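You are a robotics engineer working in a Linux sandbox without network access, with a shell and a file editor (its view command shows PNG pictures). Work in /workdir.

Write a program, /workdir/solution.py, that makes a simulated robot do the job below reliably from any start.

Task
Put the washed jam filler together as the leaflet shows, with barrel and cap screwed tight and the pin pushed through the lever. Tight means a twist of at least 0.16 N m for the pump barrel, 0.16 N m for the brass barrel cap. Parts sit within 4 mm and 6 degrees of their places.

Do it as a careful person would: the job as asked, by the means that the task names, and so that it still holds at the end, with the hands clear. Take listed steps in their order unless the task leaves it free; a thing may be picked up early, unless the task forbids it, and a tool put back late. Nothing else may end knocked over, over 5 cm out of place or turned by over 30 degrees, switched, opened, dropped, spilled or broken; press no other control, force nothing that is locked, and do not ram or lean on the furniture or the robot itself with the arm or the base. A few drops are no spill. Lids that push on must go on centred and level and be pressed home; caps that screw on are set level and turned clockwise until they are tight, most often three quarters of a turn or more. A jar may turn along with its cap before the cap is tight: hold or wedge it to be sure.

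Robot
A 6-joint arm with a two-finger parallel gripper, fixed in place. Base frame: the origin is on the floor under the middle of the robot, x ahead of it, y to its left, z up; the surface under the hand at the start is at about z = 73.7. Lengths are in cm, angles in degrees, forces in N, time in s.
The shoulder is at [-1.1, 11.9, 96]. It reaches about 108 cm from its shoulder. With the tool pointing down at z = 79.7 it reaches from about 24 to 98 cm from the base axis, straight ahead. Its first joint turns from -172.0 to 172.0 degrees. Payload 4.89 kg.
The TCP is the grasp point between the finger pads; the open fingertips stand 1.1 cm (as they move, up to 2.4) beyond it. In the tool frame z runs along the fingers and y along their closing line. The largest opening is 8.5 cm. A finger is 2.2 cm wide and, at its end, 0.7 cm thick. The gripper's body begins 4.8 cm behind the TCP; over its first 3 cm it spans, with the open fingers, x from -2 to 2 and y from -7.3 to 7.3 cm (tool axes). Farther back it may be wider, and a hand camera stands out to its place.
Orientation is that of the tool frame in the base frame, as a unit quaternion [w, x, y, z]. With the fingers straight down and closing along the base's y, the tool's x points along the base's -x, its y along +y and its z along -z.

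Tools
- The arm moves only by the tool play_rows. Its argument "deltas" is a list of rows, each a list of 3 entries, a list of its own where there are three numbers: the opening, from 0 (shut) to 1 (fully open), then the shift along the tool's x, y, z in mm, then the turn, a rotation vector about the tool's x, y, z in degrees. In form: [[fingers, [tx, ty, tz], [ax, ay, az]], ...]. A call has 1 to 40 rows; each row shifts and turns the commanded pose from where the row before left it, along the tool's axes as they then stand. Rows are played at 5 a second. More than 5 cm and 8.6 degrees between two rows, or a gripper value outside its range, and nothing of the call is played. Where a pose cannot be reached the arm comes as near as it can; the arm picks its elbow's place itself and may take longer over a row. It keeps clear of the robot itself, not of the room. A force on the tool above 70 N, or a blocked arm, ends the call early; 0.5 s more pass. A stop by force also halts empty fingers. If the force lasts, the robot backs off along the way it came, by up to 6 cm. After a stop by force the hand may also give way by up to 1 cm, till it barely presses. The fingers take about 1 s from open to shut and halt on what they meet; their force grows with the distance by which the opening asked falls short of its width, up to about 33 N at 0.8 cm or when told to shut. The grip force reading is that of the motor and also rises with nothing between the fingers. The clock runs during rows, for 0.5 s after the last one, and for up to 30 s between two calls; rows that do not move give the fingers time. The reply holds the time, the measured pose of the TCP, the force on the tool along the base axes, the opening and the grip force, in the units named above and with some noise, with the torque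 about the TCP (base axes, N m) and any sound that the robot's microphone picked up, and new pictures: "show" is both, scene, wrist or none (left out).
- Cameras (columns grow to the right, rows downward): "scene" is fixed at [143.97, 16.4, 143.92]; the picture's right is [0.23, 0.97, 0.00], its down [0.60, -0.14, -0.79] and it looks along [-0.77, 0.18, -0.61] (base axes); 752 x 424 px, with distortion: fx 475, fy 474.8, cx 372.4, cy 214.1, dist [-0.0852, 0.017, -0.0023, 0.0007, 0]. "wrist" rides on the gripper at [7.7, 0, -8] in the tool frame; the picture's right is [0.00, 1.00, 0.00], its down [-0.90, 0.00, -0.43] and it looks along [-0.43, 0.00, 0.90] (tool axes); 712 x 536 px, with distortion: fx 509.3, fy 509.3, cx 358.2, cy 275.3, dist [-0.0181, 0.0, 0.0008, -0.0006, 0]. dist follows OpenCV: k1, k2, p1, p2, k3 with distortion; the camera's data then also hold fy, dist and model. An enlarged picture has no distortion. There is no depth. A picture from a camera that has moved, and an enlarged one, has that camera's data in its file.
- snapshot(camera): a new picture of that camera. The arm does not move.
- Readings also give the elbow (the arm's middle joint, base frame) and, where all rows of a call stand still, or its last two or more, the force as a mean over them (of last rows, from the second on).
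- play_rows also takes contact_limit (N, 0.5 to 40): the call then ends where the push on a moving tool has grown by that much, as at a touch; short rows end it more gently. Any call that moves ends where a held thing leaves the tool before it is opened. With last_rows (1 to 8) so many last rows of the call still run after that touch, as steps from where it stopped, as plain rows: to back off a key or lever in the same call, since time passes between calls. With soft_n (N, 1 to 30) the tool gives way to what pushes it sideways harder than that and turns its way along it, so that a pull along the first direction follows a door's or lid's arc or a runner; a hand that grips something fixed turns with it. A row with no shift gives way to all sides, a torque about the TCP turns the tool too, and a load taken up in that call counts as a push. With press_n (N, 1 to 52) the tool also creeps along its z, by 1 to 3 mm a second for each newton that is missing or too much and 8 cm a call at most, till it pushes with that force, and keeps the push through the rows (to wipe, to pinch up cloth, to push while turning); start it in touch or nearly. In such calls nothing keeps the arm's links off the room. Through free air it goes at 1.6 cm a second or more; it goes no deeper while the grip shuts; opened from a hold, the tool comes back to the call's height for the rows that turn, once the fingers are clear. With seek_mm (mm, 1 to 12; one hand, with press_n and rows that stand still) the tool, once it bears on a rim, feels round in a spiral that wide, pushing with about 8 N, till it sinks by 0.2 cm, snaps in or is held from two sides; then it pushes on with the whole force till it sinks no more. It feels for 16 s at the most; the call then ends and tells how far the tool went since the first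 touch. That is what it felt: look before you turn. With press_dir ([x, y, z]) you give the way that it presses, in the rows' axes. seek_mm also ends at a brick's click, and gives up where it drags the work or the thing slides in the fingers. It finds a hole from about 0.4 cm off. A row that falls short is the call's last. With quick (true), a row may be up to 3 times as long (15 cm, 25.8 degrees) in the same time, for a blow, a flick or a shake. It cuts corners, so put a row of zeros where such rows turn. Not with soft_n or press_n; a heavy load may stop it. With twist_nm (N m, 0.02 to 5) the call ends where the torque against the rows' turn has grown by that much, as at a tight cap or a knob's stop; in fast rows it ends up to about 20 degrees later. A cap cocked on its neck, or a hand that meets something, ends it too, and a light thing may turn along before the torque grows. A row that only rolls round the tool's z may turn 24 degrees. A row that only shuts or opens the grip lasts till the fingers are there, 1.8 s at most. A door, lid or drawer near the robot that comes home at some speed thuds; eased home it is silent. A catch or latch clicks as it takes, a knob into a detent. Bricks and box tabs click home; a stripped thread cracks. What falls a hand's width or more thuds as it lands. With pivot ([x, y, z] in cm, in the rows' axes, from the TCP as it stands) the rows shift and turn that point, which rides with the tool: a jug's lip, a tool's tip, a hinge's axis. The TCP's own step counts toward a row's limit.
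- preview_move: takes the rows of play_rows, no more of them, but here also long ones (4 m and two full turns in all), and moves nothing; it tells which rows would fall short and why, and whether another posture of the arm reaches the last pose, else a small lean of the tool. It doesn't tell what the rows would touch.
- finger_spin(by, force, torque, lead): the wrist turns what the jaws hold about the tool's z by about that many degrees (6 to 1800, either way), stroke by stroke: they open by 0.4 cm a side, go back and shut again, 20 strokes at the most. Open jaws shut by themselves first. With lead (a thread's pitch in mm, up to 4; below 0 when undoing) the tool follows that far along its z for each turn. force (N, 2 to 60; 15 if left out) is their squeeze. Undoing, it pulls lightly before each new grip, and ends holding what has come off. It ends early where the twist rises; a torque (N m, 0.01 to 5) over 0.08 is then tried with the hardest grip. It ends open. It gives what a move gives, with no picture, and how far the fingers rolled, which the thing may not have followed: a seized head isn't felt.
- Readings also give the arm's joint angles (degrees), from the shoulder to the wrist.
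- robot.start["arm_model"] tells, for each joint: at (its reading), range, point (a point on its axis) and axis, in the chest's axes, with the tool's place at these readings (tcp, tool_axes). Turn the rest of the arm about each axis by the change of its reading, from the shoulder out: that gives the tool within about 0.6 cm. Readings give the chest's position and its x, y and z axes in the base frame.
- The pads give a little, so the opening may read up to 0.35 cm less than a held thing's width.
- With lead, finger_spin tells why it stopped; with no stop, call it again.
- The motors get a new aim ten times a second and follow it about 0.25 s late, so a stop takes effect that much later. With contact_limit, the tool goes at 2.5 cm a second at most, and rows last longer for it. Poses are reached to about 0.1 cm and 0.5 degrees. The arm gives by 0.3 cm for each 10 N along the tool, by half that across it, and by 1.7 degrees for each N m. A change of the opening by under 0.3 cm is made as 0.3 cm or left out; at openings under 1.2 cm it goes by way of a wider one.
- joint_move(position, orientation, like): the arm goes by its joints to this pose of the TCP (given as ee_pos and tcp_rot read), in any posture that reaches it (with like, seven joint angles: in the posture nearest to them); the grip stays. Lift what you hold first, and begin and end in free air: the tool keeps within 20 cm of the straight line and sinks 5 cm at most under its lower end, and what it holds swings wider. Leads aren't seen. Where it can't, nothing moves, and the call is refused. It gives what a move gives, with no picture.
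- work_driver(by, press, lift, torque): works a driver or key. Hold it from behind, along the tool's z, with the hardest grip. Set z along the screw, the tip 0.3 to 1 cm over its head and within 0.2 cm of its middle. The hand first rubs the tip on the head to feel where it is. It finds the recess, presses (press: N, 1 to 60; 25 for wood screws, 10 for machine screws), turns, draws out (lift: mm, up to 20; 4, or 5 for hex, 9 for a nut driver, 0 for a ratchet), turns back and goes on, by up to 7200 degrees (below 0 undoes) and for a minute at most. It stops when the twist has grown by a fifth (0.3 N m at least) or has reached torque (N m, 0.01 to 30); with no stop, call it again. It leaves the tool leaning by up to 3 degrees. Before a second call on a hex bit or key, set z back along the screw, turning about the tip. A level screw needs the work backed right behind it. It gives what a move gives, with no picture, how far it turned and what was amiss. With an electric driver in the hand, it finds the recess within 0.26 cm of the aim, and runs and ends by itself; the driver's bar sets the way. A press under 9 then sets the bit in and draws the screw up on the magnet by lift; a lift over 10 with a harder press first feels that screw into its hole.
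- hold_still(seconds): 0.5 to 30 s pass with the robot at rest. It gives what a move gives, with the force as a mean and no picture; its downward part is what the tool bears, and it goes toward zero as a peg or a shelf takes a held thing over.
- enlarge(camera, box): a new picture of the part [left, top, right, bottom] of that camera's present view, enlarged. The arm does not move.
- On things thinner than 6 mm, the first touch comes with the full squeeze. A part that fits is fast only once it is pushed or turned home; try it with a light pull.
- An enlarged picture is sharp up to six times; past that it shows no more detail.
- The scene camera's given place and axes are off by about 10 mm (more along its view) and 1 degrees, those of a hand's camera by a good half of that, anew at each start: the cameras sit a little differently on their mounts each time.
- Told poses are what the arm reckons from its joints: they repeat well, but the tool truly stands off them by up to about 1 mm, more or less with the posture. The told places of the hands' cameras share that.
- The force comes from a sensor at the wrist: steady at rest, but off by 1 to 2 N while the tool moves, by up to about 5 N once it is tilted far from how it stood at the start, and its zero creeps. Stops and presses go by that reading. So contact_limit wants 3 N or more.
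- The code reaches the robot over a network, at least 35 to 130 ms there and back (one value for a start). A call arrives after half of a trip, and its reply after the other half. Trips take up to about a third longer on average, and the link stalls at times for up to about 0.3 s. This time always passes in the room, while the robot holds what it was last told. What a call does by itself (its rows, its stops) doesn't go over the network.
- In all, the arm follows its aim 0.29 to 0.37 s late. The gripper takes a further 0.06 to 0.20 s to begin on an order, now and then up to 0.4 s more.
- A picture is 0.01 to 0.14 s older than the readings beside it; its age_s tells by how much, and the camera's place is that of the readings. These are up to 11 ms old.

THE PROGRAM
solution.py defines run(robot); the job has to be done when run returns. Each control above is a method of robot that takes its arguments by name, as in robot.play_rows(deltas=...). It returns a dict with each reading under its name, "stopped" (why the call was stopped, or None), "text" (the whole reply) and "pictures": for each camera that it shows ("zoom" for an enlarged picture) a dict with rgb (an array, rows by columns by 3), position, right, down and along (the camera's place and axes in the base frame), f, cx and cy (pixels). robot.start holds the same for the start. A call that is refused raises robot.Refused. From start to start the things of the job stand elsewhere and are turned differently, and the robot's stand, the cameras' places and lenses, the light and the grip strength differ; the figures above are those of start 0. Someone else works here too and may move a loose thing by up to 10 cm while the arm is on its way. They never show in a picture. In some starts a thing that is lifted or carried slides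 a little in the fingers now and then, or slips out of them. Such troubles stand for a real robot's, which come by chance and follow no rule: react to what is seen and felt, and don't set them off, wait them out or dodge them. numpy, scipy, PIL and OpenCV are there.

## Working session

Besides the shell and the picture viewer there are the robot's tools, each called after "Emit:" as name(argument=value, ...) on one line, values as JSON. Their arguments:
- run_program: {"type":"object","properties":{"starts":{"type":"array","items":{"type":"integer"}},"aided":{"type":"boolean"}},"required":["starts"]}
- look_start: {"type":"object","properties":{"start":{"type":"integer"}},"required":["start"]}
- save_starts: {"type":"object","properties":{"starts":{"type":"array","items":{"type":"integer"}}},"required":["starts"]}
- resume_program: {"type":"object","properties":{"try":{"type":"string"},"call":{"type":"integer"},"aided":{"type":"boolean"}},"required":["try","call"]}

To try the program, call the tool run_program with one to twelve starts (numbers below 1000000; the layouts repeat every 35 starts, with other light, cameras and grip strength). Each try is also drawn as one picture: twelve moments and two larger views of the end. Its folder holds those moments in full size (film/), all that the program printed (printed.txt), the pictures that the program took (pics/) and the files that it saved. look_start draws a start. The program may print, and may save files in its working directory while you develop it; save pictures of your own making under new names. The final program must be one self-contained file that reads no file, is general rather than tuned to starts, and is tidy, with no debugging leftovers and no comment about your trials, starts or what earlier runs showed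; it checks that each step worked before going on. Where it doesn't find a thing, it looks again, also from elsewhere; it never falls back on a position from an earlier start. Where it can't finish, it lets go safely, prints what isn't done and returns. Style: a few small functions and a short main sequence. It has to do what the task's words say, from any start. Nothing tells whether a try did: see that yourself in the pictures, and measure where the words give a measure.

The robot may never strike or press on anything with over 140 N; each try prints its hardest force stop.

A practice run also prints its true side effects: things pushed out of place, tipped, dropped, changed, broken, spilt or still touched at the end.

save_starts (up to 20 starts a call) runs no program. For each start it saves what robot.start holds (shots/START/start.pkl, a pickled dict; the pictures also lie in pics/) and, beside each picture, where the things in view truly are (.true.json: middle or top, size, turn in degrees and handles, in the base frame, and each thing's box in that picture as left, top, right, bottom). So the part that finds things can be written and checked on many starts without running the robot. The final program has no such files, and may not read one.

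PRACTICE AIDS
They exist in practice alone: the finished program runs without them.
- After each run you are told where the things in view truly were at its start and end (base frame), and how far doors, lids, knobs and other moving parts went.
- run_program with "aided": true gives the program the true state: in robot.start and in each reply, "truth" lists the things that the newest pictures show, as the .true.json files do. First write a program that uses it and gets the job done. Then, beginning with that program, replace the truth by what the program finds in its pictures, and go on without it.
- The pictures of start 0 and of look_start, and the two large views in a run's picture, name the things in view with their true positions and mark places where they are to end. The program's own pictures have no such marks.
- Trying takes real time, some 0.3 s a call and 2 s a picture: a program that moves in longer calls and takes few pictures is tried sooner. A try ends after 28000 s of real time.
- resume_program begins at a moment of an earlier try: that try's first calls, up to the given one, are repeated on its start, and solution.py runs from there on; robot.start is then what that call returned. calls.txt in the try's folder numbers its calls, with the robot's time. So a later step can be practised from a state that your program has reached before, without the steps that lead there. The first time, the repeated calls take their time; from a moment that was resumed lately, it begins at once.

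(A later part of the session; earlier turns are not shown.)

```bash
cd /workdir && ls && wc -l src/*.py && cat src/h_task.py
```

```text
__pycache__
build.sh
built.py
d1.sh
exp
lg.sh
log.txt
mont.py
p1.sh
pics
runs
shots
show.py
sm.sh
solution.py
src
start0
sub.py
tab.py
v
  257 src/a_geometry.py
   94 src/b_models.py
  360 src/c_vision.py
  149 src/d_arm.py
  161 src/e_parts.py
  350 src/f_bench.py
  182 src/g_plan.py
  315 src/h_task.py
 1868 total


# ---------------------------------------------------------------- handling parts

TWIST = 0.28  # N m, well over the 0.16 that counts as tight
SEATED = 0.3  # cm that a part may seem to be off its seat
LEAD = 0.24  # cm of thread to a turn


class Load(Body):
    """A part in the fingers, with the hold by which it was taken."""

    def __init__(self, part, hold, tool):
        super().__init__(part.shape, inv(tool) @ hold.tool @ inv(hold.grip.T), on_tool=True)
        self.part, self.hold = part, hold

    def check(self, view):
        """Finds how the part sits in the fingers: it may have slid or turned between the pads."""
        lean = 0.6 if self.part.lifts is ON_RACK else 0.15
        self.expect(self.T, (0.05, 0.1, 0.05, lean, lean, lean))
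        tries = [(fit([self], [view], (0.3, 0.12, 0.06)) + 0.15, self.T)]
        down = -view.tool[2, :3] * [1, 0, 1]
        for slide, swivel in itertools.product((0, 0.6, 1.2), (0, -12, 12)):
            slid = Body(self.shape, shift(slide * down) @ turn(Y, swivel, 1.5 * Z) @ self.T, (0.4, 0.08, 0.4, 0.3, 8, 0.3), True)
            score = fit([slid], [view], (0.5, 0.25, 0.12, 0.06))
            tries.append((score - 0.008 * apart(slid.T, self.T)[1], slid.T))
        score, self.T = max(tries, key=lambda entry: entry[0])
        if score < 0.52:
            raise Failed(f"the {self.part.name} does not sit well in the fingers")
        return tries

    def tool_for(self, T, planned):
        """The tool's pose, near the planned one, that has the part at T."""
        return self.part.nearest(T, planned @ self.T) @ inv(self.T)


def let_go(bench, opening):
    """Opens the fingers and draws them back as far as the arm has room."""
    arm, bench.held = bench.arm, None
    arm.grip(opening)

    def has_room(T):
        joints = joints_for(T)
        return joints is not None and min(bench.gaps(joints, None, bench.obstacles())) > 0

    arm.follow(list(itertools.takewhile(has_room, between(arm.T, arm.T @ shift(0, 0, -BACK_OFF), 0.7, 6))))


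def approach(bench, part, tool, opening):
    """Brings the hand to a pose close by the part, and makes sure that the part is still there."""
    bench.arm.grip(opening)
    bench.travel(tool)
    if not bench.sees(part):
        raise Failed(f"the {part.name} is no longer where it was")


def take_hold(bench, part, hold):
    arm = bench.arm
    approach(bench, part, hold.tool @ shift(0, 0, -BACK_OFF), hold.opening)
    arm.feel(hold.tool)
    if apart(arm.T, hold.tool)[0] < 0.3 and bench.sees(part, 0.7, FAINT):
        arm.grip(0)
        if abs(arm.gap - hold.grip.width) < 0.3:
            return
    let_go(bench, hold.opening)
    raise Failed(f"the fingers missed the {part.name}")


def pick(bench, part, hold):
    take_hold(bench, part, hold)
    del bench.bodies[part]
    bench.fallen.discard(part)
    bench.held = Load(part, hold, bench.arm.T)
    if bench.arm.feel(shift(3 * Z) @ bench.arm.T, limit=15):
        raise Failed(f"the {part.name} did not come up")
    bench.held.check(bench.look())


def set_down(bench, T, hold):
    load = bench.held
    bench.travel(shift(3 * Z) @ load.tool_for(T, hold.tool))
    load.check(bench.look())
    lower(bench, load.tool_for(T, hold.tool), hold.opening)


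def lower(bench, tool, opening):
    """Lowers the load until it touches, and leaves it there."""
    arm, load = bench.arm, bench.held
    if not arm.feel(shift(0.5 * Z) @ tool, limit=4):
        arm.feel(shift(-0.1 * Z) @ tool, 0.15, 4)
    bench.bodies[load.part] = Body(load.shape, arm.T @ load.T)
    let_go(bench, opening)


def line_up(bench, hold):
    """Brings the load before its seat and takes aim. Returns the tool's pose with the part seated."""
    load, home = bench.held, bench.bodies[base]
    seat = bench.seat(load.part)
    out = home.T[:3, :3] @ (load.part.out + STAND_OFF * unit(load.part.out))
    bench.travel(shift(out) @ load.tool_for(seat, hold.tool))
    view = bench.look()
    load.check(view)
    seen = Body(home.shape, home.T, (0.08, 0.08, 0.03, 0.01, 0.01, 0.1))
    if fit([seen], [view], (0.3, 0.12, 0.06), [load]) < 0.35:
        raise Failed("the base is no longer where it was")
    return load.tool_for(seen.T @ inv(home.T) @ seat, hold.tool)


def insert(bench, hold):
    """Slides the load into its seat by touch, feeling for the mouth if it lands on the rim."""
    arm, part = bench.arm, bench.held.part
    out = bench.bodies[base].T[:3, :3] @ part.out
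    way = -unit(out)
    for _ in range(3):
        seated = line_up(bench, hold)

        def is_short():
            return (seated - arm.T)[:3, 3] @ way > 0.25

        arm.feel(shift(out - 0.4 * way) @ seated)
        for search_options in ({}, {"seek_mm": 3}, {}):
            arm.feel(shift(0.2 * way) @ seated, 0.2)
            if not is_short() or arm.gap < 0.15:
                break
            arm.press(way, 8, **search_options)
            seated = shift((seated - arm.T)[:3, 3] @ way * way) @ arm.T
        if arm.gap < 0.15:
            raise Failed(f"the {part.name} slipped out of the fingers")
        if not is_short():
            if part.push:
                arm.press(way, part.push)
            bench.bodies[part] = Body(part.shape, bench.seat(part))
            return let_go(bench, hold.opening)
        arm.line(shift(out - STAND_OFF * way) @ seated, 0.5)
    raise Failed(f"the {part.name} does not go in")


def shove(bench, part, tool, way):
    arm, body = bench.arm, bench.bodies[part]
    approach(bench, part, shift(3 * Z) @ tool, 0)
    if not arm.feel(tool):
        arm.feel(shift(4.5 * way) @ tool)
        body.T = shift(3.5 * way) @ body.T
    arm.line(shift(3 * Z) @ arm.T, 0.5)


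def roll_lever(bench, tool, way):
    """Rolls the flat lever a quarter turn under the fingertips."""
    arm, body = bench.arm, bench.bodies[lever]
    approach(bench, lever, shift(3 * Z) @ tool, 0)
    arm.feel(shift(-0.3 * Z) @ tool, 0.3, 4)
    arm.press(-Z, 6)
    arm.follow(between(arm.aim, shift(3 * way) @ arm.aim, 0.2, 1))
    arm.line(shift(3 * Z) @ arm.T, 0.5)
    body.T = shift(1.5 * way) @ turn(np.cross(Z, way), 90, body.middle) @ body.T


def slide_leaflet(bench, T):
    """Takes the leaflet by its top edge and slides it over the table to this pose."""
    bench.inspect(leaflet)
    body = bench.bodies[leaflet]
    T = shift((body.T - T)[2, 3] * Z) @ T
    taking, leaving = leaflet_holds(bench, T)
    if not taking:
        raise Failed("there is no way to grip the leaflet")
    take_hold(bench, leaflet, taking)
    bench.arm.feel(leaving.tool, limit=10)
    body.T = bench.arm.T @ inv(taking.grip.T)
    let_go(bench, leaving.opening)
    return leaflet.miss(body.T, T) < 2 and bench.sees(leaflet, 1.5)


def turning_range(bench, part, opening):
    """The longest clockwise run of tool poses round a seated part in which the hand is clear."""
    runs = [[]]
    for yaw in range(0, -720, -5):
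        tool = bench.seat(part) @ turn(Z, yaw) @ part.grips[0].T
        joints = joints_for(tool)
        if joints is not None and abs(joints[5]) < 160 and min(bench.gaps(joints, opening, bench.obstacles(part))) > 0.5:
            runs[-1].append(tool)
        else:
            runs.append([])
    return max((run[:25] for run in runs if run), key=lambda run: len(run) - apart(run[0], bench.arm.T)[1] / 60)


def bears_twist(arm, idle, degrees):
    """Turns on a degree at a time. Returns whether the part then holds against the full twist."""
    for _ in range(degrees):
        arm.follow([arm.aim @ turn(Z, 1)] * 3)
        if arm.torque[2] - idle > TWIST:
            arm.rest()
            if arm.torque[2] - idle > 0.8 * TWIST:
                return True
    return False


def screw_tight(bench, part):
    """Turns the seated part clockwise, stroke by stroke, until it is tight."""
    arm, grip = bench.arm, part.grips[0]
    opening = grip.width + 0.9
    stroke = turning_range(bench, part, opening)
    take_hold(bench, part, Hold(0, stroke[0], opening, grip))
    for count in range(20):
        sunk = shift(-min(part.thread, count * LEAD * 5 * (len(stroke) - 1) / 360) * Z)
        if count:
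            arm.grip(opening)
            arm.line(sunk @ stroke[0])
            arm.grip(0)
        idle = arm.torque[2]
        if count == 0 and bears_twist(arm, idle, 4):
            return let_go(bench, opening)
        stopped = arm.follow([sunk @ tool for tool in stroke[1:]], press_n=5, twist_nm=0.15)
        arm.preload = -GIVE * 5 * Z
        if stopped and bears_twist(arm, idle, 35):
            return let_go(bench, opening)
    let_go(bench, opening)
    raise Failed(f"the {part.name} does not get tight")


def fasten(bench, part):
    if part.thread:
        screw_tight(bench, part)
    bench.join(part)


def advance(bench, part):
    """Makes the next move with a part."""
    T = bench.bodies[part].T
    if min(part.miss(T, bench.seat(part, screwed)) for screwed in (0, 0.5, 1)) < SEATED:
        fasten(bench, part)
    elif lies_flat(part, T) and (stroke := rolling_stroke(bench, T)):
        roll_lever(bench, *stroke)
    elif move := plan_move(bench, part):
        pick(bench, part, move.taking)
        if move.stopover is None:
            insert(bench, move.leaving)
            fasten(bench, part)
            views = bench.review()
            if not bench.missing(part):
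                bench.base_views = views
        else:
            set_down(bench, move.stopover, move.leaving)
    elif (aside := leaflet_aside(bench, part)) is not None:
        slide_leaflet(bench, aside)
    elif stroke := shoving_stroke(bench, part):
        shove(bench, part, *stroke)
    else:
        raise Failed(f"there is no way to grip the {part.name}")


def build_up_to(bench, last):
    """Makes a move with the first part that is missing. Returns whether all up to this one are mounted."""
    for part in bench.missing(last)[:1]:
        bench.inspect(part)
        if bench.upset:
            bench.review()
        if bench.missing(last)[0] is part:
            advance(bench, part)
    return not bench.missing(last)


def free_hand(bench):
    """Puts a load back where it came from. One that has slipped out is to be sought under the hand."""
    arm, load = bench.arm, bench.held
    if load is None:
        return
    arm.rest()
    if arm.gap > 0.15:
        bench.travel(shift(3 * Z) @ load.hold.tool)
        return lower(bench, load.hold.tool, load.hold.opening)
    place = apply(arm.T @ load.T, load.shape.middle)[:2]
    lost = bench.bodies[load.part] = Body(load.shape, shift(place, bench.bodies[table].T[2, 3]) @ load.part.usual[0])
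    lost.likeness, bench.held = 0, None
    arm.grip(1.5)


def persist(bench, step, *arguments):
    """Repeats a step until it tells that it is done, and starts afresh with an empty hand where a move goes wrong."""
    trouble, patience, bench.setbacks = Failed("it takes too many moves"), 18, 0
    while patience > 0:
        try:
            free_hand(bench)
            if step(bench, *arguments):
                return
            patience -= 1
        except Failed as failure:
            print(f"Setback: {failure}.")
            trouble, bench.upset, bench.setbacks = failure, True, bench.setbacks + 1
            patience -= 6 if isinstance(failure, Lost) else 1
    raise trouble


def tidy_up(bench, leaflet_home):
    """Empties the hand, puts the leaflet back if it had to make way, and takes the hand clear."""
    try:
        free_hand(bench)
        if leaflet_home is not None and leaflet.miss(bench.bodies[leaflet].T, leaflet_home) > 2:
            persist(bench, slide_leaflet, leaflet_home)
        bench.rise(35)
    except Failed as failure:
        print(f"Not tidied up: {failure}.")


def run(robot):
    bench, leaflet_home = Bench(Arm(robot)), None
    try:
        bench.survey()
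        leaflet_home = bench.bodies[leaflet].T
        for part in ORDER:
            persist(bench, build_up_to, part)
    except Failed as failure:
        print(f"Stopped: {failure}.")
    tidy_up(bench, leaflet_home)
    missing = ", ".join(part.name for part in bench.missing(lid))
    print(f"Not fitted: {missing}." if missing else "The jam filler is put together.")
```

```bash
cd /workdir && cat src/d_arm.py src/e_parts.py
```

```text
# ---------------------------------------------------------------- the arm

SHOULDER = np.array([6.0, 0, 96])
UPPER_ARM, FOREARM, WRIST_SIDE, WRIST, HAND = 42.5, 39.2, 13.4, 10.0, 24.22
JOINT_RANGES = np.array([[-165, 165], [-90, 108], [11, 160], [-60, 268], [20, 160], [-171, 171]])
RISE = np.array([0, -1, 0, -1, 0, 0])  # raises the arm and keeps the tool's attitude
CIRCLE = np.array([heading(a)[:2] for a in range(0, 360, 20)])
OPEN = 8.5
GIVE = 0.04  # cm for each newton of a press


def joints_for(T):
    """The joint angles that put the tool at this pose with the elbow up, or None."""
    z = T[:3, 2]
    centre = T[:3, 3] - HAND * z - SHOULDER
    if np.hypot(*centre[:2]) < 20:
        return None
    q1 = np.arctan2(centre[1], centre[0]) - np.arcsin(WRIST_SIDE / np.hypot(*centre[:2]))
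    plane = np.array([[np.cos(q1), np.sin(q1), 0], [-np.sin(q1), np.cos(q1), 0], Z])
    (x, y, z), centre = T[:3, :3].T @ plane.T, plane @ centre
    link = unit([-z[2], 0, z[0]])
    out, _, up = centre - WRIST * link
    cosine = (out ** 2 + up ** 2 - UPPER_ARM ** 2 - FOREARM ** 2) / (2 * UPPER_ARM * FOREARM)
    q3 = np.arccos(np.clip(cosine, -1, 1))
    q2 = np.arctan2(out, up) - np.arctan2(FOREARM * np.sin(q3), UPPER_ARM + FOREARM * cosine)
    q = np.degrees([q1, q2, q3, q2 + q3 + np.arctan2(link[2], link[0]), np.arccos(np.clip(z[1], -1, 1)),
                    np.arctan2(y @ link, -x @ link)])
    return q if np.all((q > JOINT_RANGES[:, 0]) & (q < JOINT_RANGES[:, 1])) else None


def arm_at(joints):
    """The tool's pose, and balls (x, y, z, radius) that enclose the arm's links and its elbow's drum."""
    q1, q2, q3, q4, q5, q6 = np.radians(joints)
    out, side, pitch = heading(joints[0]), heading(joints[0] + 90), q2 + q3 - q4
    link, down = out * np.cos(pitch) - Z * np.sin(pitch), -out * np.sin(pitch) - Z * np.cos(pitch)
    z, across = side * np.cos(q5) + down * np.sin(q5), side * np.sin(q5) - down * np.cos(q5)
    elbow = SHOULDER + UPPER_ARM * (out * np.sin(q2) + Z * np.cos(q2))
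    wrist = elbow + FOREARM * (out * np.sin(q2 + q3) + Z * np.cos(q2 + q3))
    centre = wrist + WRIST_SIDE * side + WRIST * link
    links = [(SHOULDER + 13.8 * side, elbow + 13.8 * side, 6.0, 16), (elbow - side, elbow + 20 * side, 7.0, 2),
             (elbow + 0.7 * side, wrist + 0.7 * side + 3 * unit(wrist - elbow), 6.0, 16),
             (wrist - 4 * side, wrist + WRIST_SIDE * side, 5.7, 7), (centre - 14 * link, centre, 5.6, 6),
             (centre - 4 * z, centre + 5 * z, 5.2, 4)]
    rim = elbow + 7.5 * CIRCLE @ [out, Z]
    balls = np.vstack([balls_on(np.linspace(a, b, count), radius) for a, b, radius, count in links]
                      + [balls_on(rim + offset * side, 2.6) for offset in range(-4, 21, 3)])
    axes = [across * np.sin(q6) - link * np.cos(q6), across * np.cos(q6) + link * np.sin(q6), z]
    return pose(np.transpose(axes), centre + HAND * z), balls


def own_distance(joints, points):
    """How far the points are from the space that the robot keeps free round its shoulder and upper arm."""
    hinge = SHOULDER + 13.8 * heading(joints[0] + 90)
    elbow = hinge + UPPER_ARM * apply(turn(hinge - SHOULDER, joints[1]), Z)
    core = np.vstack([np.linspace(SHOULDER, hinge, 3), np.linspace(hinge, elbow, 9), SHOULDER - 8 * Z])
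    return np.linalg.norm(points[:, None] - core, axis=2) - 12


def balls_on(points, radius):
    return np.c_[points, np.full(len(points), radius)]


@functools.lru_cache(128)
def hand_balls(gap):
    return np.vstack([balls_on(PALM.points(1.5), 0.7)] + [
        balls_on(solid.skin(0.4)[0], 0) if solid.drawn else balls_on(solid.skin(0.8)[0], 0.1)
        for solid in fingers(gap).solids])


def within_ranges(joints):
    return np.clip(joints, *(JOINT_RANGES + [-3, 3]).T)


def ladder(joints):
    """This posture and ever higher ones: straight up as far as the arm reaches, then by the shoulder."""
    T, rungs = arm_at(joints)[0], [joints]
    for height in (3, 7, 12, 18, 25, 33, 42):
        higher = joints_for(shift(height * Z) @ T)
        rungs.append(within_ranges(rungs[-1] + 5 * RISE) if higher is None else higher)
    return rungs


def joint_way(a, b, step):
    """Joint angles from a (left out) to b, so that no point of the hand goes farther than step at a time."""
    poses = [arm_at(q)[0] for q in np.linspace(a, b, 7)]
    length, degrees = 6 * np.max([apart(*pair) for pair in zip(poses, poses[1:])], axis=0)
    return list(np.linspace(a, b, int(max(length, degrees * 0.53) / step) + 2)[1:])


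class Arm:
    """The robot's controls, and its latest readings."""

    def __init__(self, robot):
        self.robot, self.opening, self.preload = robot, robot.start["finger_gap"], np.zeros(3)
        self.read(robot.start)

    def read(self, reply):
        w, x, y, z = reply["tcp_rot"]
        self.T = pose(Rotation.from_quat([x, y, z, w]).as_matrix(), reply["ee_pos"])
        self.joints = np.delete(reply["joint angles"], 2)
        self.gap, self.force, self.torque = reply["finger_gap"], np.array(reply["force"]), np.array(reply["torque"])
        return reply

    @property
    def aim(self):
        """The commanded pose: after a press it lies deeper than the tool."""
        return shift(self.preload) @ self.T

    def follow(self, poses, **options):
        """Plays the poses as rows. Returns why the arm stopped early, or None."""
        for first in range(0, len(poses), 40):
            chunk = poses[first:first + 40]
            steps = [inv(a) @ b for a, b in zip([self.aim] + chunk, chunk)]
            rows = [[float(np.clip(self.opening / OPEN, 0, 1)), (10 * step[:3, 3]).tolist(),
                     np.degrees(rotvec(step)).tolist()] for step in steps]
            try:
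                stopped = self.read(self.robot.play_rows(deltas=rows, **options))["stopped"]
            except self.robot.Refused as refusal:
                raise Failed(f"a move was refused ({refusal})") from refusal
            self.preload = np.zeros(3)
            if stopped:
                return stopped
        return None

    def line(self, goal, step=2.0, **options):
        return self.follow(between(self.T, goal, step, 6) + [goal], **options)

    def feel(self, goal, step=0.5, limit=5):
        """Goes slowly and straight to the goal. Returns whether a touch ended the move."""
        return bool(self.line(goal, step, contact_limit=limit))

    def press(self, way, force, **options):
        self.follow([self.aim] * 8, press_n=force, press_dir=(way @ self.T[:3, :3]).tolist(), **options)
        self.preload = GIVE * force * way

    def grip(self, opening):
        if abs(opening - self.opening) > 0.1:
            self.opening, preload = opening, self.preload
            self.follow([self.aim] * 3)
            self.preload = preload

    def rest(self):
        self.read(self.robot.hold_still(seconds=1))

    def picture(self, camera, box=None):
        height, width = self.robot.start["pictures"][camera]["rgb"].shape[:2]
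        return self.robot.enlarge(camera=camera, box=box or [0, 0, width, height])["pictures"]["zoom"]


# ---------------------------------------------------------------- how things lie, are held and go in

UPRIGHT, LYING, FLAT, UPSIDE_DOWN = np.eye(4), turn(Y, 90), turn(X, 90), turn(Y, 180)
ROUND, TWO_FOLD = range(0, 360, 10), (0, 180)
ON_RACK = (-0.2, 1.6)
ASKEW = (0.5, 0.5, 0.8, 10, 10, 5)  # the doubt about a fallen thing's pose
Grip = collections.namedtuple("Grip", "T width cost")


def pinches(points, width, bites, pitches, roll=0, cost=0.0):
    """Grips in a part's frame. Pitch 0 comes from its top end; the fingertips pass the point by the bite."""
    return [Grip(turn(Z, roll) @ shift(point) @ turn(Y, 180 + pitch) @ shift(0, 0, bite - fingertip(width)),
                 width, cost + 2 * (bites[0] - bite)) for point in points for bite in bites for pitch in pitches]


def side_pinches(heights, width, depths, roll=0, cost=0.0):
    """Grips across a thin part that lies low. The pads' leading corners pass its axis by the depth."""
    grips = []
    for (rank, height), depth, lean, flip in itertools.product(enumerate(heights), depths, both_ways(0, 14, 28, 42, 54), TWO_FOLD):
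        slope, side = np.tan(np.radians(abs(lean) + 0.01)), np.sign(lean + 0.01)
        touch = min(depth * (slope + 1 / slope), 2.2 * np.hypot(1, slope))
        corner = shift(depth, 0, height + side * (touch / 2 - depth * slope))
        grips.append(Grip(turn(Z, roll) @ corner @ turn(Y, 90 + lean) @ shift(1.1 * side, 0, -fingertip(width)) @ turn(Z, flip),
                          width, cost + 0.4 * rank + 3 * (depths[0] - depth)))
    return grips


def both_ways(*pitches):
    return sorted({sign * pitch for pitch in pitches for sign in (-1, 1)}, key=abs)


class Thing:
    """Something on the table: the attitudes it is usually found in, and how high over the table."""

    def __init__(self, name, shape, usual=(UPRIGHT,), lifts=(0,), symmetry=(0,), unusual=()):
        self.name, self.shape, self.lifts, self.symmetry = name, shape, lifts, symmetry
        self.usual = [resting(shape, T) for T in usual]
        self.rests = self.usual + [resting(shape, T) for T in unusual]
        self.rolls = (0, 90) if symmetry is TWO_FOLD else (0,)
        self.slants = [resting(shape, turn(Y, pitch) @ turn(Z, roll)) for pitch in range(0, 181, 18) for roll in self.rolls]
        lean = 6 if lifts is ON_RACK else 0.15
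        self.doubt = (0.5, 0.5, 0.03 + max(lifts) / 2, lean, lean, 5)

    def is_round(self, rest):
        """Whether it looks the same from all sides in this attitude."""
        return self.symmetry is ROUND and abs(rest[2, 2]) > 0.98

    def lookalikes(self, T):
        """This pose, and those that it is easily taken for from afar."""
        return [T @ turn(X, flip, self.shape.middle) @ turn(Z, roll) for flip in TWO_FOLD for roll in self.rolls]

    def equivalents(self, T):
        """All poses that are the same as this one, given the thing's symmetry."""
        if self.symmetry is ROUND and abs(T[2, 2]) < 0.98:
            T = frame(T[:3, 3], T[:3, 2], np.cross(Z, T[:3, 2]))
        return [T @ turn(Z, roll) for roll in self.symmetry]

    def nearest(self, T, other):
        """Of all poses that are the same as T, the one that is turned most like the other."""
        if self.symmetry is ROUND:
            return frame(T[:3, 3], T[:3, 2], other[:3, 1])
        return min(self.equivalents(T), key=lambda same: apart(same, other)[1])

    def miss(self, A, B, view=None):
        """How far apart two poses are as far as the job cares. A single view can't judge depth."""
        a, b = (apply(T, self.shape.points(1.0)) for T in (A, self.nearest(B, A)))
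        misses = b - a if view is None else np.cross(b - a, unit(a - view.told[:3, 3]))[view.shows(a)]
        return np.mean(np.linalg.norm(misses, axis=1)) if len(misses) else np.inf

    def levelled(self, T):
        """This pose, put right if it is all but one in which the thing rests on a level top."""
        if self is spring and T[2, 2] < 0:
            T = self.lookalikes(T)[1]
        for rest in () if self is nozzle else self.rests:
            axis = unit(T[:3, 2] * [1, 1, 0]) * np.hypot(*rest[:2, 2]) + rest[2, 2] * Z
            if angle(T[:3, 2], axis) < 5 and self.symmetry is ROUND and abs(rest[0, 2] * rest[2, 2]) < 0.01:
                return swing(T[:3, 2], axis, apply(T, self.shape.middle)) @ T
        return T


class Part(Thing):
    """A part of the filler: its seat on the base, the way out of that seat, and its grips.

    The spare grips serve only to set it down in a handier pose. It is pressed home with the push, and its
    thread takes it down the last stretch of that length.
    """

    def __init__(self, name, shape, seat, out, grips, spare_grips=(), symmetry=ROUND, push=0, thread=0, **more):
        super().__init__(name, shape, symmetry=symmetry, **more)
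        self.push, self.thread = push, thread
        self.seat, self.out, self.grips, self.seating = seat, np.array(out, float), [*grips, *spare_grips], len(grips)


FROM_TOP = both_ways(0, 12, 24, 36)

base = Thing("base", BASE, lifts=(-1.5, 1.5))
rack = Thing("drying rack", RACK)
stand = Thing("hopper stand", STAND, symmetry=ROUND)
table = Thing("table", TABLE)
leaflet = Part("leaflet", LEAFLET, None, Z,
               [grip._replace(T=BOARD @ shift(x, 30.1, -0.2) @ turn(X, -90) @ grip.T) for x in both_ways(0, 9, 19)
                for roll in TWO_FOLD for grip in pinches([-1.2 * Z], 0.35, [0.8], both_ways(0, 20, 40, 60), roll)],
               symmetry=(0,))

pan = Part("drip pan", PAN, TRAY, 0.4 * Z,
           pinches([1.2 * Z], 5.56, [0.6, 0.35], FROM_TOP, roll=90),
           pinches([1.2 * Z], 7.18, [0.6], FROM_TOP, cost=1.5) + pinches([0.6 * Z], 7.18, [0.6], [180], cost=1.5)
           + pinches([(x, 0, 0.9) for x in (-1.5, 1.5)], 5.56, [0], both_ways(45, 90, 135, 150, 180), roll=90, cost=1),
           symmetry=TWO_FOLD, unusual=[UPSIDE_DOWN, FLAT])
nozzle = Part("nozzle", NOZZLE, PORT @ shift(0, 0, -2.2), -2.2 * Y,
              side_pinches([3.6], 2.28, [0.8, 0.5]) + side_pinches([5.7, 7.2], 0.86, [0.8, 0.5, 0.25], cost=0.6),
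              side_pinches([0.7], 1.18, [0.5], cost=2) + side_pinches([8.6], 0.86, [0.25], cost=2),
              push=7, usual=[LYING], lifts=ON_RACK)
valve = Part("valve", VALVE, shift(0, 0, 5.9), 1.2 * Z,
             pinches([2.5 * Z], 1.2, [0.6, 0.3], FROM_TOP) + side_pinches([2.75, 3.1], 1.2, [0.4, 0.2], cost=1),
             side_pinches([1.35], 2.42, [0.5], cost=2), unusual=[turn(Y, 110), turn(Y, 70)])
spring = Part("spring", SPRING, shift(0, 0, 7.08), 2 * Z,
              pinches([2.2 * Z], 3.7, [0.9], FROM_TOP) + pinches([2 * Z], 3.7, [0.7], both_ways(40, 50), cost=0.5),
              pinches([1.8 * Z], 3.7, [0.7], both_ways(70, 90, 110, 135, 180)), unusual=[LYING])
barrel = Part("barrel", BARREL, shift(0, 0, 5.9), 4.8 * Z, pinches([5 * Z], 4.9, [0.9], [0]),
              pinches([4 * Z], 4.9, [1.3], both_ways(25, 35, 45, 55, 70, 90, 110, 135)),
              thread=0.66, usual=[LYING], unusual=[UPRIGHT, UPSIDE_DOWN])
piston = Part("piston", PISTON, shift(0, 0, 10.75), 2.3 * Z,
              pinches([4.4 * Z], 1.2, [1], FROM_TOP) + side_pinches([4.2], 1.2, [0.6, 0.3], cost=1),
              pinches([0.8 * Z], 3.9, [0.6], both_ways(90, 135, 160), cost=1),
              unusual=[LYING, turn(Y, 108)])
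cap = Part("cap", CAP, shift(0, 0, 11.8), 4.6 * Z, pinches([0.9 * Z], 5.56, [0.6], [0]),
           pinches([0.9 * Z], 5.56, [0.3, 0], both_ways(0, 12, 24, 36, 45, 90), cost=0.6)
           + pinches([0.8 * Z], 5.56, [0.3, 0], both_ways(135, 145, 180), cost=0.6),
           thread=0.75, unusual=[UPSIDE_DOWN, LYING])
lever = Part("lever", LEVER, shift(FORK[:3, 3]) @ LYING, 2.2 * Z,
             side_pinches([6.2, 7.8, 4.6, 9.2, 2.8], 0.96, [0.55, 0.3]),
             side_pinches([6.2, 9.2, 3.2], 1.18, [0.45, 0.2], roll=90),
             symmetry=TWO_FOLD, usual=[LYING, FLAT], lifts=ON_RACK)
pin = Part("pin", PIN, FORK @ shift(0, 0, -1.87), -3.05 * Y, side_pinches([4.45], 1.6, [0.55, 0.3, 0.15]),
           [grip._replace(T=shift(0, 0, 2.69) @ FLAT @ grip.T)
            for roll in TWO_FOLD for grip in pinches([0.6 * X, -0.6 * X], 5.38, [0.3, 0.1], [0], roll, cost=1)]
           + side_pinches([1.8, 1.0], 0.56, [0.21], cost=3),
           push=8, usual=[LYING], lifts=ON_RACK)
hopper = Part("hopper", HOPPER, SOCKET @ shift(0, 0, 5.98), 1.4 * Z,
              pinches([(0, 5, 10.8), (0, -5, 10.8)], 0.42, [1.2], both_ways(0, 15, 30)),
              pinches([2.3 * Z], 4.8, [0.6], both_ways(100, 120, 140, 160), cost=2),
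              push=5, usual=[UPRIGHT, turn(Y, 63)], lifts=(0, 0.5), unusual=[LYING, UPSIDE_DOWN])
lid = Part("lid", LID, SOCKET @ shift(0, 0, 17.36), 0.7 * Z, pinches([2.2 * Z], 2.1, [0.9, 0.6], FROM_TOP),
           [Grip(frame((3.4 + fingertip(0.93), 0, 0.47), -X, side * Z), 0.93, 2) for side in (1, -1)],
           push=15, unusual=[turn(Y, 153), turn(Y, 30)])

ORDER = [pan, nozzle, valve, spring, barrel, piston, cap, lever, pin, hopper, lid]
THINGS = [rack, hopper, stand, lid, cap, pan, valve, lever, pin, piston, barrel, nozzle, spring]


@functools.cache
def seated_solids(part):
    return [Solid(s.profile, s.colour, s.half, part.seat @ s.at, drawn=False) for s in part.shape.solids]


def assembly(*parts):
    """The base with these parts on it. They hide it, but their own edges are not looked for."""
    return Shape(*BASE.solids, *[solid for part in parts for solid in seated_solids(part)])
```

```bash
cd /workdir && cat src/f_bench.py
```

```text
# ---------------------------------------------------------------- what stands where

class Bench:
    """Keeps track of the things on the table, and takes the arm about between them."""

    def __init__(self, arm):
        self.arm, self.bodies, self.unseen, self.fallen, self.held = arm, {}, [], set(), None
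        self.mounted, self.base_views = [], []
        self.setbacks, self.upset, self.random = 0, False, np.random.default_rng(0)
        self.camera = Body(None, np.eye(4), (0.6, 0.6, 0.6, 0.4, 0.4, 0.4))
        self.mount = inv(arm.T) @ View(arm.robot.start["pictures"]["wrist"], self.camera, arm.T, arm.gap).told

    def whim(self):
        """A chance cost that grows with each setback, so that a choice that failed is not made again and again."""
        return self.random.uniform(0, 0.5 * max(0, self.setbacks - 1))

    def others(self, *things):
        return [body for thing, body in self.bodies.items() if thing not in (table, *things)]

    def obstacles(self, *things):
        return [self.bodies[table], Body(PEDESTAL, np.eye(4)), *self.others(*things), *self.unseen]

    def distance(self, points, thing):
        """How far each point is from the nearest other thing on the table."""
        return np.min([body.shape.distance(apply(inv(body.T), points)) for body in self.others(thing)], axis=0)

    def seat(self, part, screwed=0.0):
        """Where a part sits on the base when this share of its thread is screwed down."""
        return self.bodies[base].T @ shift((1 - screwed) * part.thread * Z) @ part.seat

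    def missing(self, last):
        return [part for part in ORDER[:ORDER.index(last) + 1] if part not in self.mounted]

    def join(self, part):
        """Counts a part to the base from now on."""
        self.bodies.pop(part, None)
        self.fallen.discard(part)
        self.mounted = sorted([*self.mounted, part], key=ORDER.index)
        self.bodies[base].shape = assembly(*self.mounted)

    def loosen(self, part):
        """Takes a mounted part for a thing of its own again."""
        self.bodies[part] = Body(part.shape, self.seat(part, 1))
        self.mounted = [other for other in self.mounted if other is not part]
        self.bodies[base].shape = assembly(*self.mounted)

    # Moving

    def gaps(self, joints, opening, bodies, load=None):
        """How far the arm, the hand (unless the opening is None) and its load stay from each near solid and the upper arm."""
        T, links = arm_at(joints)
        hand = links[:0] if opening is None else hand_balls(round(opening, 1))
        if load is not None:
            hand = np.vstack([hand, balls_on(apply(load.T, load.shape.points(0.7)), 0)])
        hand = np.c_[apply(T, hand[:, :3]), hand[:, 3]]
        balls, gaps = np.vstack([hand, links]), [np.min(own_distance(joints, hand[::7, :3]), initial=3)]
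        for body in bodies:
            near = balls[np.linalg.norm(balls[:, :3] - body.middle, axis=1) - balls[:, 3] < body.shape.radius + 3]
            points = apply(inv(body.T), near[:, :3])
            for solid in body.shape.solids if len(near) else ():
                close = np.linalg.norm(points - solid.middle, axis=1) - near[:, 3] < solid.radius + 3
                if close.any():
                    gaps.append(np.min(solid.distance(points[close]) - near[close, 3]))
        return np.array(gaps)

    def room(self, joints):
        return self.gaps(joints, self.arm.gap, self.obstacles(), self.held).min()

    def route(self, goal):
        """Joint angles to pass on the lowest clear way to the goal."""
        start = self.arm.joints
        ends = [(q, self.room(q) - 0.15) for q in (start, goal)]

        @functools.cache
        def clear(margin, a, b):
            way = joint_way(a, b, np.clip(1.5 * margin, 0.7, 2))
            return all(self.room(q) >= min(margin, *(room + 0.15 * np.abs(q - end).max() for end, room in ends))
                       for q in way[2::4] + way[::4] + way[1::2])

        up, down = ladder(start), ladder(goal)
        rungs = sorted(np.ndindex(len(up), len(down)), key=lambda pair: sum(pair) + 3 * self.whim())
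        ways = [up[:a + 1] + down[b::-1] for a, b in rungs]
        for margin in (2.5, 1.2, min(0.3, *(room for _, room in ends))):
            for way in ways:
                if all(clear(margin, tuple(a), tuple(b)) for a, b in zip(way, way[1:])):
                    return way
            if margin < 2 and (way := self.detour(start, goal, functools.partial(clear, margin))):
                return way
        raise Failed("there is no clear way for the arm")

    def detour(self, start, goal, clear):
        """Grows chance paths from both ends until two of them can be linked."""
        trees = [[start]], [[goal]]
        for side in (0, 1) * 150:
            path = trees[side][self.random.integers(len(trees[side]))]
            joints = within_ranges(path[-1] + self.random.uniform(1, 14) * (0.6 * RISE + self.random.normal(size=6)))
            if clear(tuple(path[-1]), tuple(joints)):
                trees[side].append(path + [joints])
                other = min(trees[1 - side], key=lambda other: np.abs(other[-1] - joints).max() * self.random.uniform(1, 2))
                if clear(tuple(joints), tuple(other[-1])):
                    return (trees[side][-1] + other[::-1])[::-1 if side else 1]
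        return None

    def drive(self, way):
        poses = [arm_at(q)[0] for a, b in zip(way, way[1:]) for q in joint_way(a, b, 3.0 if self.held else 4.0)]
        goal = arm_at(way[-1])[0]
        stopped = self.arm.follow(poses + [goal])
        if not stopped and 0.4 < apart(self.arm.T, goal)[0] < 2:
            stopped = self.arm.line(goal)
        if stopped:
            raise Failed(f"a move ended early ({stopped})")
        if apart(self.arm.T, goal)[0] > 1 or apart(self.arm.T, goal)[1] > 5:
            reached = np.argmin([sum(apart(self.arm.T, T)) for T in poses + [goal]])
            self.arm.follow(poses[reached::-1][:5])
            raise Failed("the arm did not arrive")

    def travel(self, goal):
        joints = joints_for(goal)
        if joints is None or self.room(joints) < -0.2:
            raise Failed("a pose is out of reach")
        self.drive(self.route(joints))

    def rise(self, height):
        """Goes straight up, as far as the arm can, until the hand is so high over the table."""
        rungs = ladder(self.arm.joints)
        low = sum(arm_at(q)[0][2, 3] < TABLE_HEIGHT + height for q in rungs)
        self.drive(rungs[:low + 1])

    # Looking

    def look(self):
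        picture = self.arm.picture("wrist")
        return View(picture, self.camera, self.arm.T, self.arm.gap)

    def viewpoint(self, point, distance, tilt, earlier=(), screens=()):
        """A clear pose near the present one that shows the point from a new side."""
        sides, options = [view.told[:3, 3] - point for view in earlier], []
        for azimuth, lean, farther in itertools.product(range(0, 360, 20), range(8, 60, 8), (1, 1.2, 1.45, 1.8)):
            side = heading(azimuth) * np.sin(np.radians(lean)) + Z * np.cos(np.radians(lean))
            T = frame(point + side * distance * farther, -side, -heading(azimuth)) @ inv(self.mount)
            joints = joints_for(T)
            if joints is not None:
                cost = abs(lean - tilt) / 16 + 3 * farther + np.abs(joints - self.arm.joints).max() / 90 + self.whim()
                options.append((cost + abs(joints[5]) / 200 + sum(max(0, 45 - angle(side, s)) / 8 for s in sides), joints, T))
        best = (np.inf, None)
        for cost, joints, T in sorted(options, key=lambda option: option[0]):
            eye = (T @ self.mount)[:3, 3]
            if cost < best[0] and any(body.shape.hides(apply(inv(body.T), [point]), apply(inv(body.T), eye))[0] for body in screens):
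                cost += 4
            if cost < best[0] and min(self.room(joints), *self.gaps(joints, OPEN, self.obstacles())) > 2:
                best = (cost, T)
        return best[1]

    def look_from(self, T):
        self.travel(T)
        self.arm.grip(OPEN)
        return self.look()

    def views_of(self, point, count, distance, screens=()):
        views = []
        for _ in range(count):
            T = self.viewpoint(point, distance, 32, views, screens)
            if T is None:
                raise Failed("there is no clear place to look from")
            views.append(self.look_from(T))
        return views

    def sweep(self, tilt):
        """Pictures of the whole table."""
        spots = [(x * side, 14 * side, 0) for side in (1, -1) for x in (-42, -21, 0, 21, 42)]
        spots = apply(self.bodies[table].T, spots)
        views = []
        for spot in np.roll(spots, -np.argmin(np.linalg.norm(spots - self.arm.T[:3, 3], axis=1)), 0):
            T = self.viewpoint(spot, 44, tilt)
            if T is not None:
                views.append(self.look_from(T))
        return views

    def ground(self, step):
        """Places all over the table."""
        x, y = np.meshgrid(*[np.arange(1 - half, half - 1, step) for half in TABLE_HALF])
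        return apply(self.bodies[table].T, np.c_[x.ravel(), y.ravel(), np.zeros(x.size)])

    def round_base(self, step):
        """Places on and beside the base, at all heights."""
        return apply(self.bodies[base].T, np.mgrid[-15:11:step, -19:18:step, 0:18:step].reshape(3, -1).T)

    def guesses(self, thing, views):
        """Rough poses in which the views seem to show the thing."""
        if views[0].sifted:
            masks = [view.uncovered([]) for view in views]
            return [T for slant in thing.slants
                    for T in search(thing.shape, slant, views, masks, self.round_base, (-0.5, 0.5), thing.is_round(slant), 2)]
        masks = [view.uncovered(self.others(thing, rack, stand)) * view.covered([self.bodies[table]]) for view in views]
        if thing is leaflet:
            height = self.bodies[table].T[2, 3]
            bare, seen = plan_of(views, masks, height)
            T = best_rectangle(0.4 * seen - bare, (42, 20), height, border=2)
            return [T @ turn(Z, flip) @ shift(x, 0, 0) for flip in TWO_FOLD for x in (-3, 0, 3)]
        rests, lifts = (thing.rests, ON_RACK) if thing in self.fallen else (thing.usual, thing.lifts)
        return [T for rest in rests for T in search(thing.shape, rest, views, masks, self.ground, lifts, thing.is_round(rest))]

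    def refine(self, thing, T, views, doubt=None):
        """The thing fitted to the views from this pose on, with its likeness. A fallen one has to rest on something."""
        others, fallen = self.others(thing), thing in self.fallen
        body = Body(self.bodies[thing].shape if thing in self.bodies else thing.shape, T, doubt or (ASKEW if fallen else thing.doubt))
        fit([body], views, (0.4 + thing.shape.radius / 20, 0.4, 0.15), others)
        body.likeness = likeness(body, views, others)
        if fallen and len(views) > 1:
            gap = min(self.distance(apply(body.T, body.shape.points(0.7)), thing).min(), body.foot - self.bodies[table].T[2, 3])
            body.likeness *= 0.6 + 0.4 * ramp(abs(gap), 1, 0.4)
        return body

    def find(self, thing, views, hints=()):
        """Searches the views for the thing. Returns a body for each likely place, the likeliest first."""
        found = [self.refine(thing, T, views) for T in [*hints, *self.guesses(thing, views)]]
        best, hop = max(found, key=lambda body: body.likeness), 0.6 + thing.shape.radius / 40
        found += [self.refine(thing, shift(hop * heading(way)) @ best.T, views) for way in range(0, 360, 72)]
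        found.sort(key=lambda body: -body.likeness)
        return [body for k, body in enumerate(found)
                if all(np.linalg.norm(body.middle - better.middle) > 4 for better in found[:k])]

    def note(self, thing, views):
        """Keeps the likeliest place of the thing in these views. Returns its likeness."""
        body = self.find(thing, views)[0]
        if body.likeness > FAINT:
            self.bodies[thing] = body
        return body.likeness

    def calibrate_on_fingers(self, views):
        """A first estimate of how the camera sits, from the fingers, which all pictures have in common."""
        blend = copy.copy(views[0])
        blend.__dict__.pop("slopes", None)
        blend.rgb = np.mean([view.rgb for view in views], axis=0).astype(np.uint8)
        tries = []
        for offset in itertools.product((-0.8, 0, 0.8), repeat=3):
            self.camera.T = shift(offset)
            tries.append((fit(blend.hand, [blend], (0.8, 0.4, 0.15, 0.06), free=[self.camera]), self.camera.T))
        self.camera.T = max(tries, key=lambda entry: entry[0])[1]
        return blend

    def calibrate_on_base(self, views, blend):
        """Fits the base to each view alone, then the camera's seat and the base's pose to all. Returns whether they agree."""
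        body, hand, others, sightings = self.bodies[base], blend.hand[0], self.others(base), []
        for view in views:
            alone = [Body(BASE, shift(hop) @ body.T, (1, 1, 1, 1, 1, 1)) for hop in (0 * X, X, Y, -X, -Y)]
            sightings += sight([max(alone, key=lambda one: fit([one], [view], (1.2, 0.5, 0.2), others))], [view], 0, others)
        for sighting in sightings:
            sighting.body = body
        hand.expect(np.eye(4), (0.06, 0.06, 0.06, 0.15, 0.15, 0.15))
        body.expect(upright(body.T), (1, 1, 1, 0.03, 0.03, 3))
        for tolerance in (2, 1, 0.5, 0.25):
            adjust(sightings, [body, self.camera], tolerance)
        for reach in (0.5, 0.25, 0.12, 0.08):
            sightings = sight([body], views, reach, others) + sight([hand], [blend], reach, ())
            for share in (0.5, 0.35, 0.25, 0.18, 0.18):
                adjust(sightings, [body, self.camera, hand], reach * share)
        self.bodies[table].T[2, 3] = body.T[2, 3]
        return min(support([sighting]) for sighting in sightings[:-1]) > LIKELY

    def survey(self):
        """Finds the table, the base and the leaflet, calibrates the camera, and finds the other things."""
        scene = View(self.arm.robot.start["pictures"]["scene"], Body(None, np.eye(4)), self.arm.T, self.arm.gap)
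        top = find_table([scene], TABLE_HEIGHT)
        for tilt in (8, 24, 40):
            self.rise(35)
            self.bodies, self.unseen = {table: Body(TABLE, top)}, [Body(blanket(27.5), top)]
            views = self.sweep(tilt)
            blend = self.calibrate_on_fingers(views)
            top = self.bodies[table].T = find_table(views, TABLE_HEIGHT)
            if self.note(base, views) < RECOGNISED:
                continue
            top[2, 3], middle = self.bodies[base].T[2, 3], apply(self.bodies[base].T, [-2, 0, 7.5])
            self.unseen = [Body(blanket(13), top)]
            if self.note(leaflet, views) > RECOGNISED and self.calibrate_on_base(self.views_of(middle, 5, 30), blend):
                break
        else:
            raise Failed("the base or the leaflet was not made out")
        unsure = [thing for thing in THINGS if self.note(thing, views) < RECOGNISED]
        self.unseen, self.base_views = [], self.views_of(self.bodies[base].middle, 3, 40)
        for part in ORDER:
            if part in unsure:
                with contextlib.suppress(Failed):  # it is sought again when its turn comes
                    self.inspect(part)

    def sees(self, part, tolerance=0.5, likeness=0.7 * RECOGNISED):
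        """Whether a picture from here shows the part where it is thought to be."""
        T, view, size = self.bodies[part].T, self.look(), max(1, part.shape.radius / 9)
        seen = self.refine(part, T, [view], (0.4, 0.4, 0.25, *np.array([2, 2, 4]) / size ** 2))
        return seen.likeness > likeness and part.miss(T, seen.T, view) < tolerance * size

    def leads(self, part):
        """Where to look for a part: where it was last seen, round there and on the base, then all over the table."""
        last, nearby = self.bodies.get(part), []
        if last:
            yield last
        self.fallen.add(part)
        if last:
            nearby += self.find(part, self.views_of(last.middle, 3, 40))
        if part in ORDER:
            news = [self.look_from(old.tool).sift(old, self.bodies[base].T[:3, 3]) for old in self.base_views]
            nearby += self.find(part, news, [self.seat(part)])
        yield from sorted(nearby, key=lambda body: -body.likeness)[:2]
        for tilt in (16, 32):
            yield from self.find(part, self.sweep(tilt))[:2]

    def look_closely(self, part, body):
        """The part as close views show it at or near this body's place."""
        for count in (2, 3):
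            place, screens = body.middle, self.others(part, rack, stand)
            self.bodies[part] = body
            body = self.find(part, self.views_of(place, count, 19 + part.shape.radius, screens), part.lookalikes(body.T))[0]
            centred = np.linalg.norm(body.middle - place) < 3
            if body.likeness < FAINT or body.likeness > SURE and centred:
                break
        body.likeness *= 1 if centred else 0.5
        return body

    def inspect(self, part):
        """Makes sure of a loose part's pose, and hunts for it if it is gone."""
        found = []
        for lead in (lead for lead in self.leads(part) if lead.likeness > FAINT):
            found.append(self.look_closely(part, lead))
            self.bodies[part] = max(found, key=lambda body: body.likeness)
            if found[-1].likeness > SURE:
                break
        if not found or self.bodies[part].likeness < RECOGNISED:
            raise Lost(f"the {part.name} was not found")
        self.bodies[part].T = part.levelled(self.bodies[part].T)

    def review(self):
        """Looks the filler over and returns the views. Outer parts that are not in their seats count as loose again."""
        home = self.bodies[base]
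        views = self.views_of(home.middle, 3, 40)
        seen = self.refine(base, home.T, views)
        if seen.likeness < SURE:
            seen = self.find(base, views, [home.T])[0]
        if seen.likeness < RECOGNISED:
            raise Failed("the base was not found")
        if base.miss(seen.T, home.T) > SEATED:
            home.T = shift((home.T - seen.T)[2, 3] * Z) @ upright(seen.T)
        for part in [part for part in self.mounted if part in (pan, nozzle, lever, pin, self.mounted[-1])]:
            self.loosen(part)
            body = self.refine(part, seen.T @ part.seat, views, (0.3, 0.3, 0.3, 2, 2, 2))
            if body.likeness > LIKELY and part.miss(seen.T @ part.seat, body.T) < 0.4:
                self.join(part)
        self.upset = False
        return views
```

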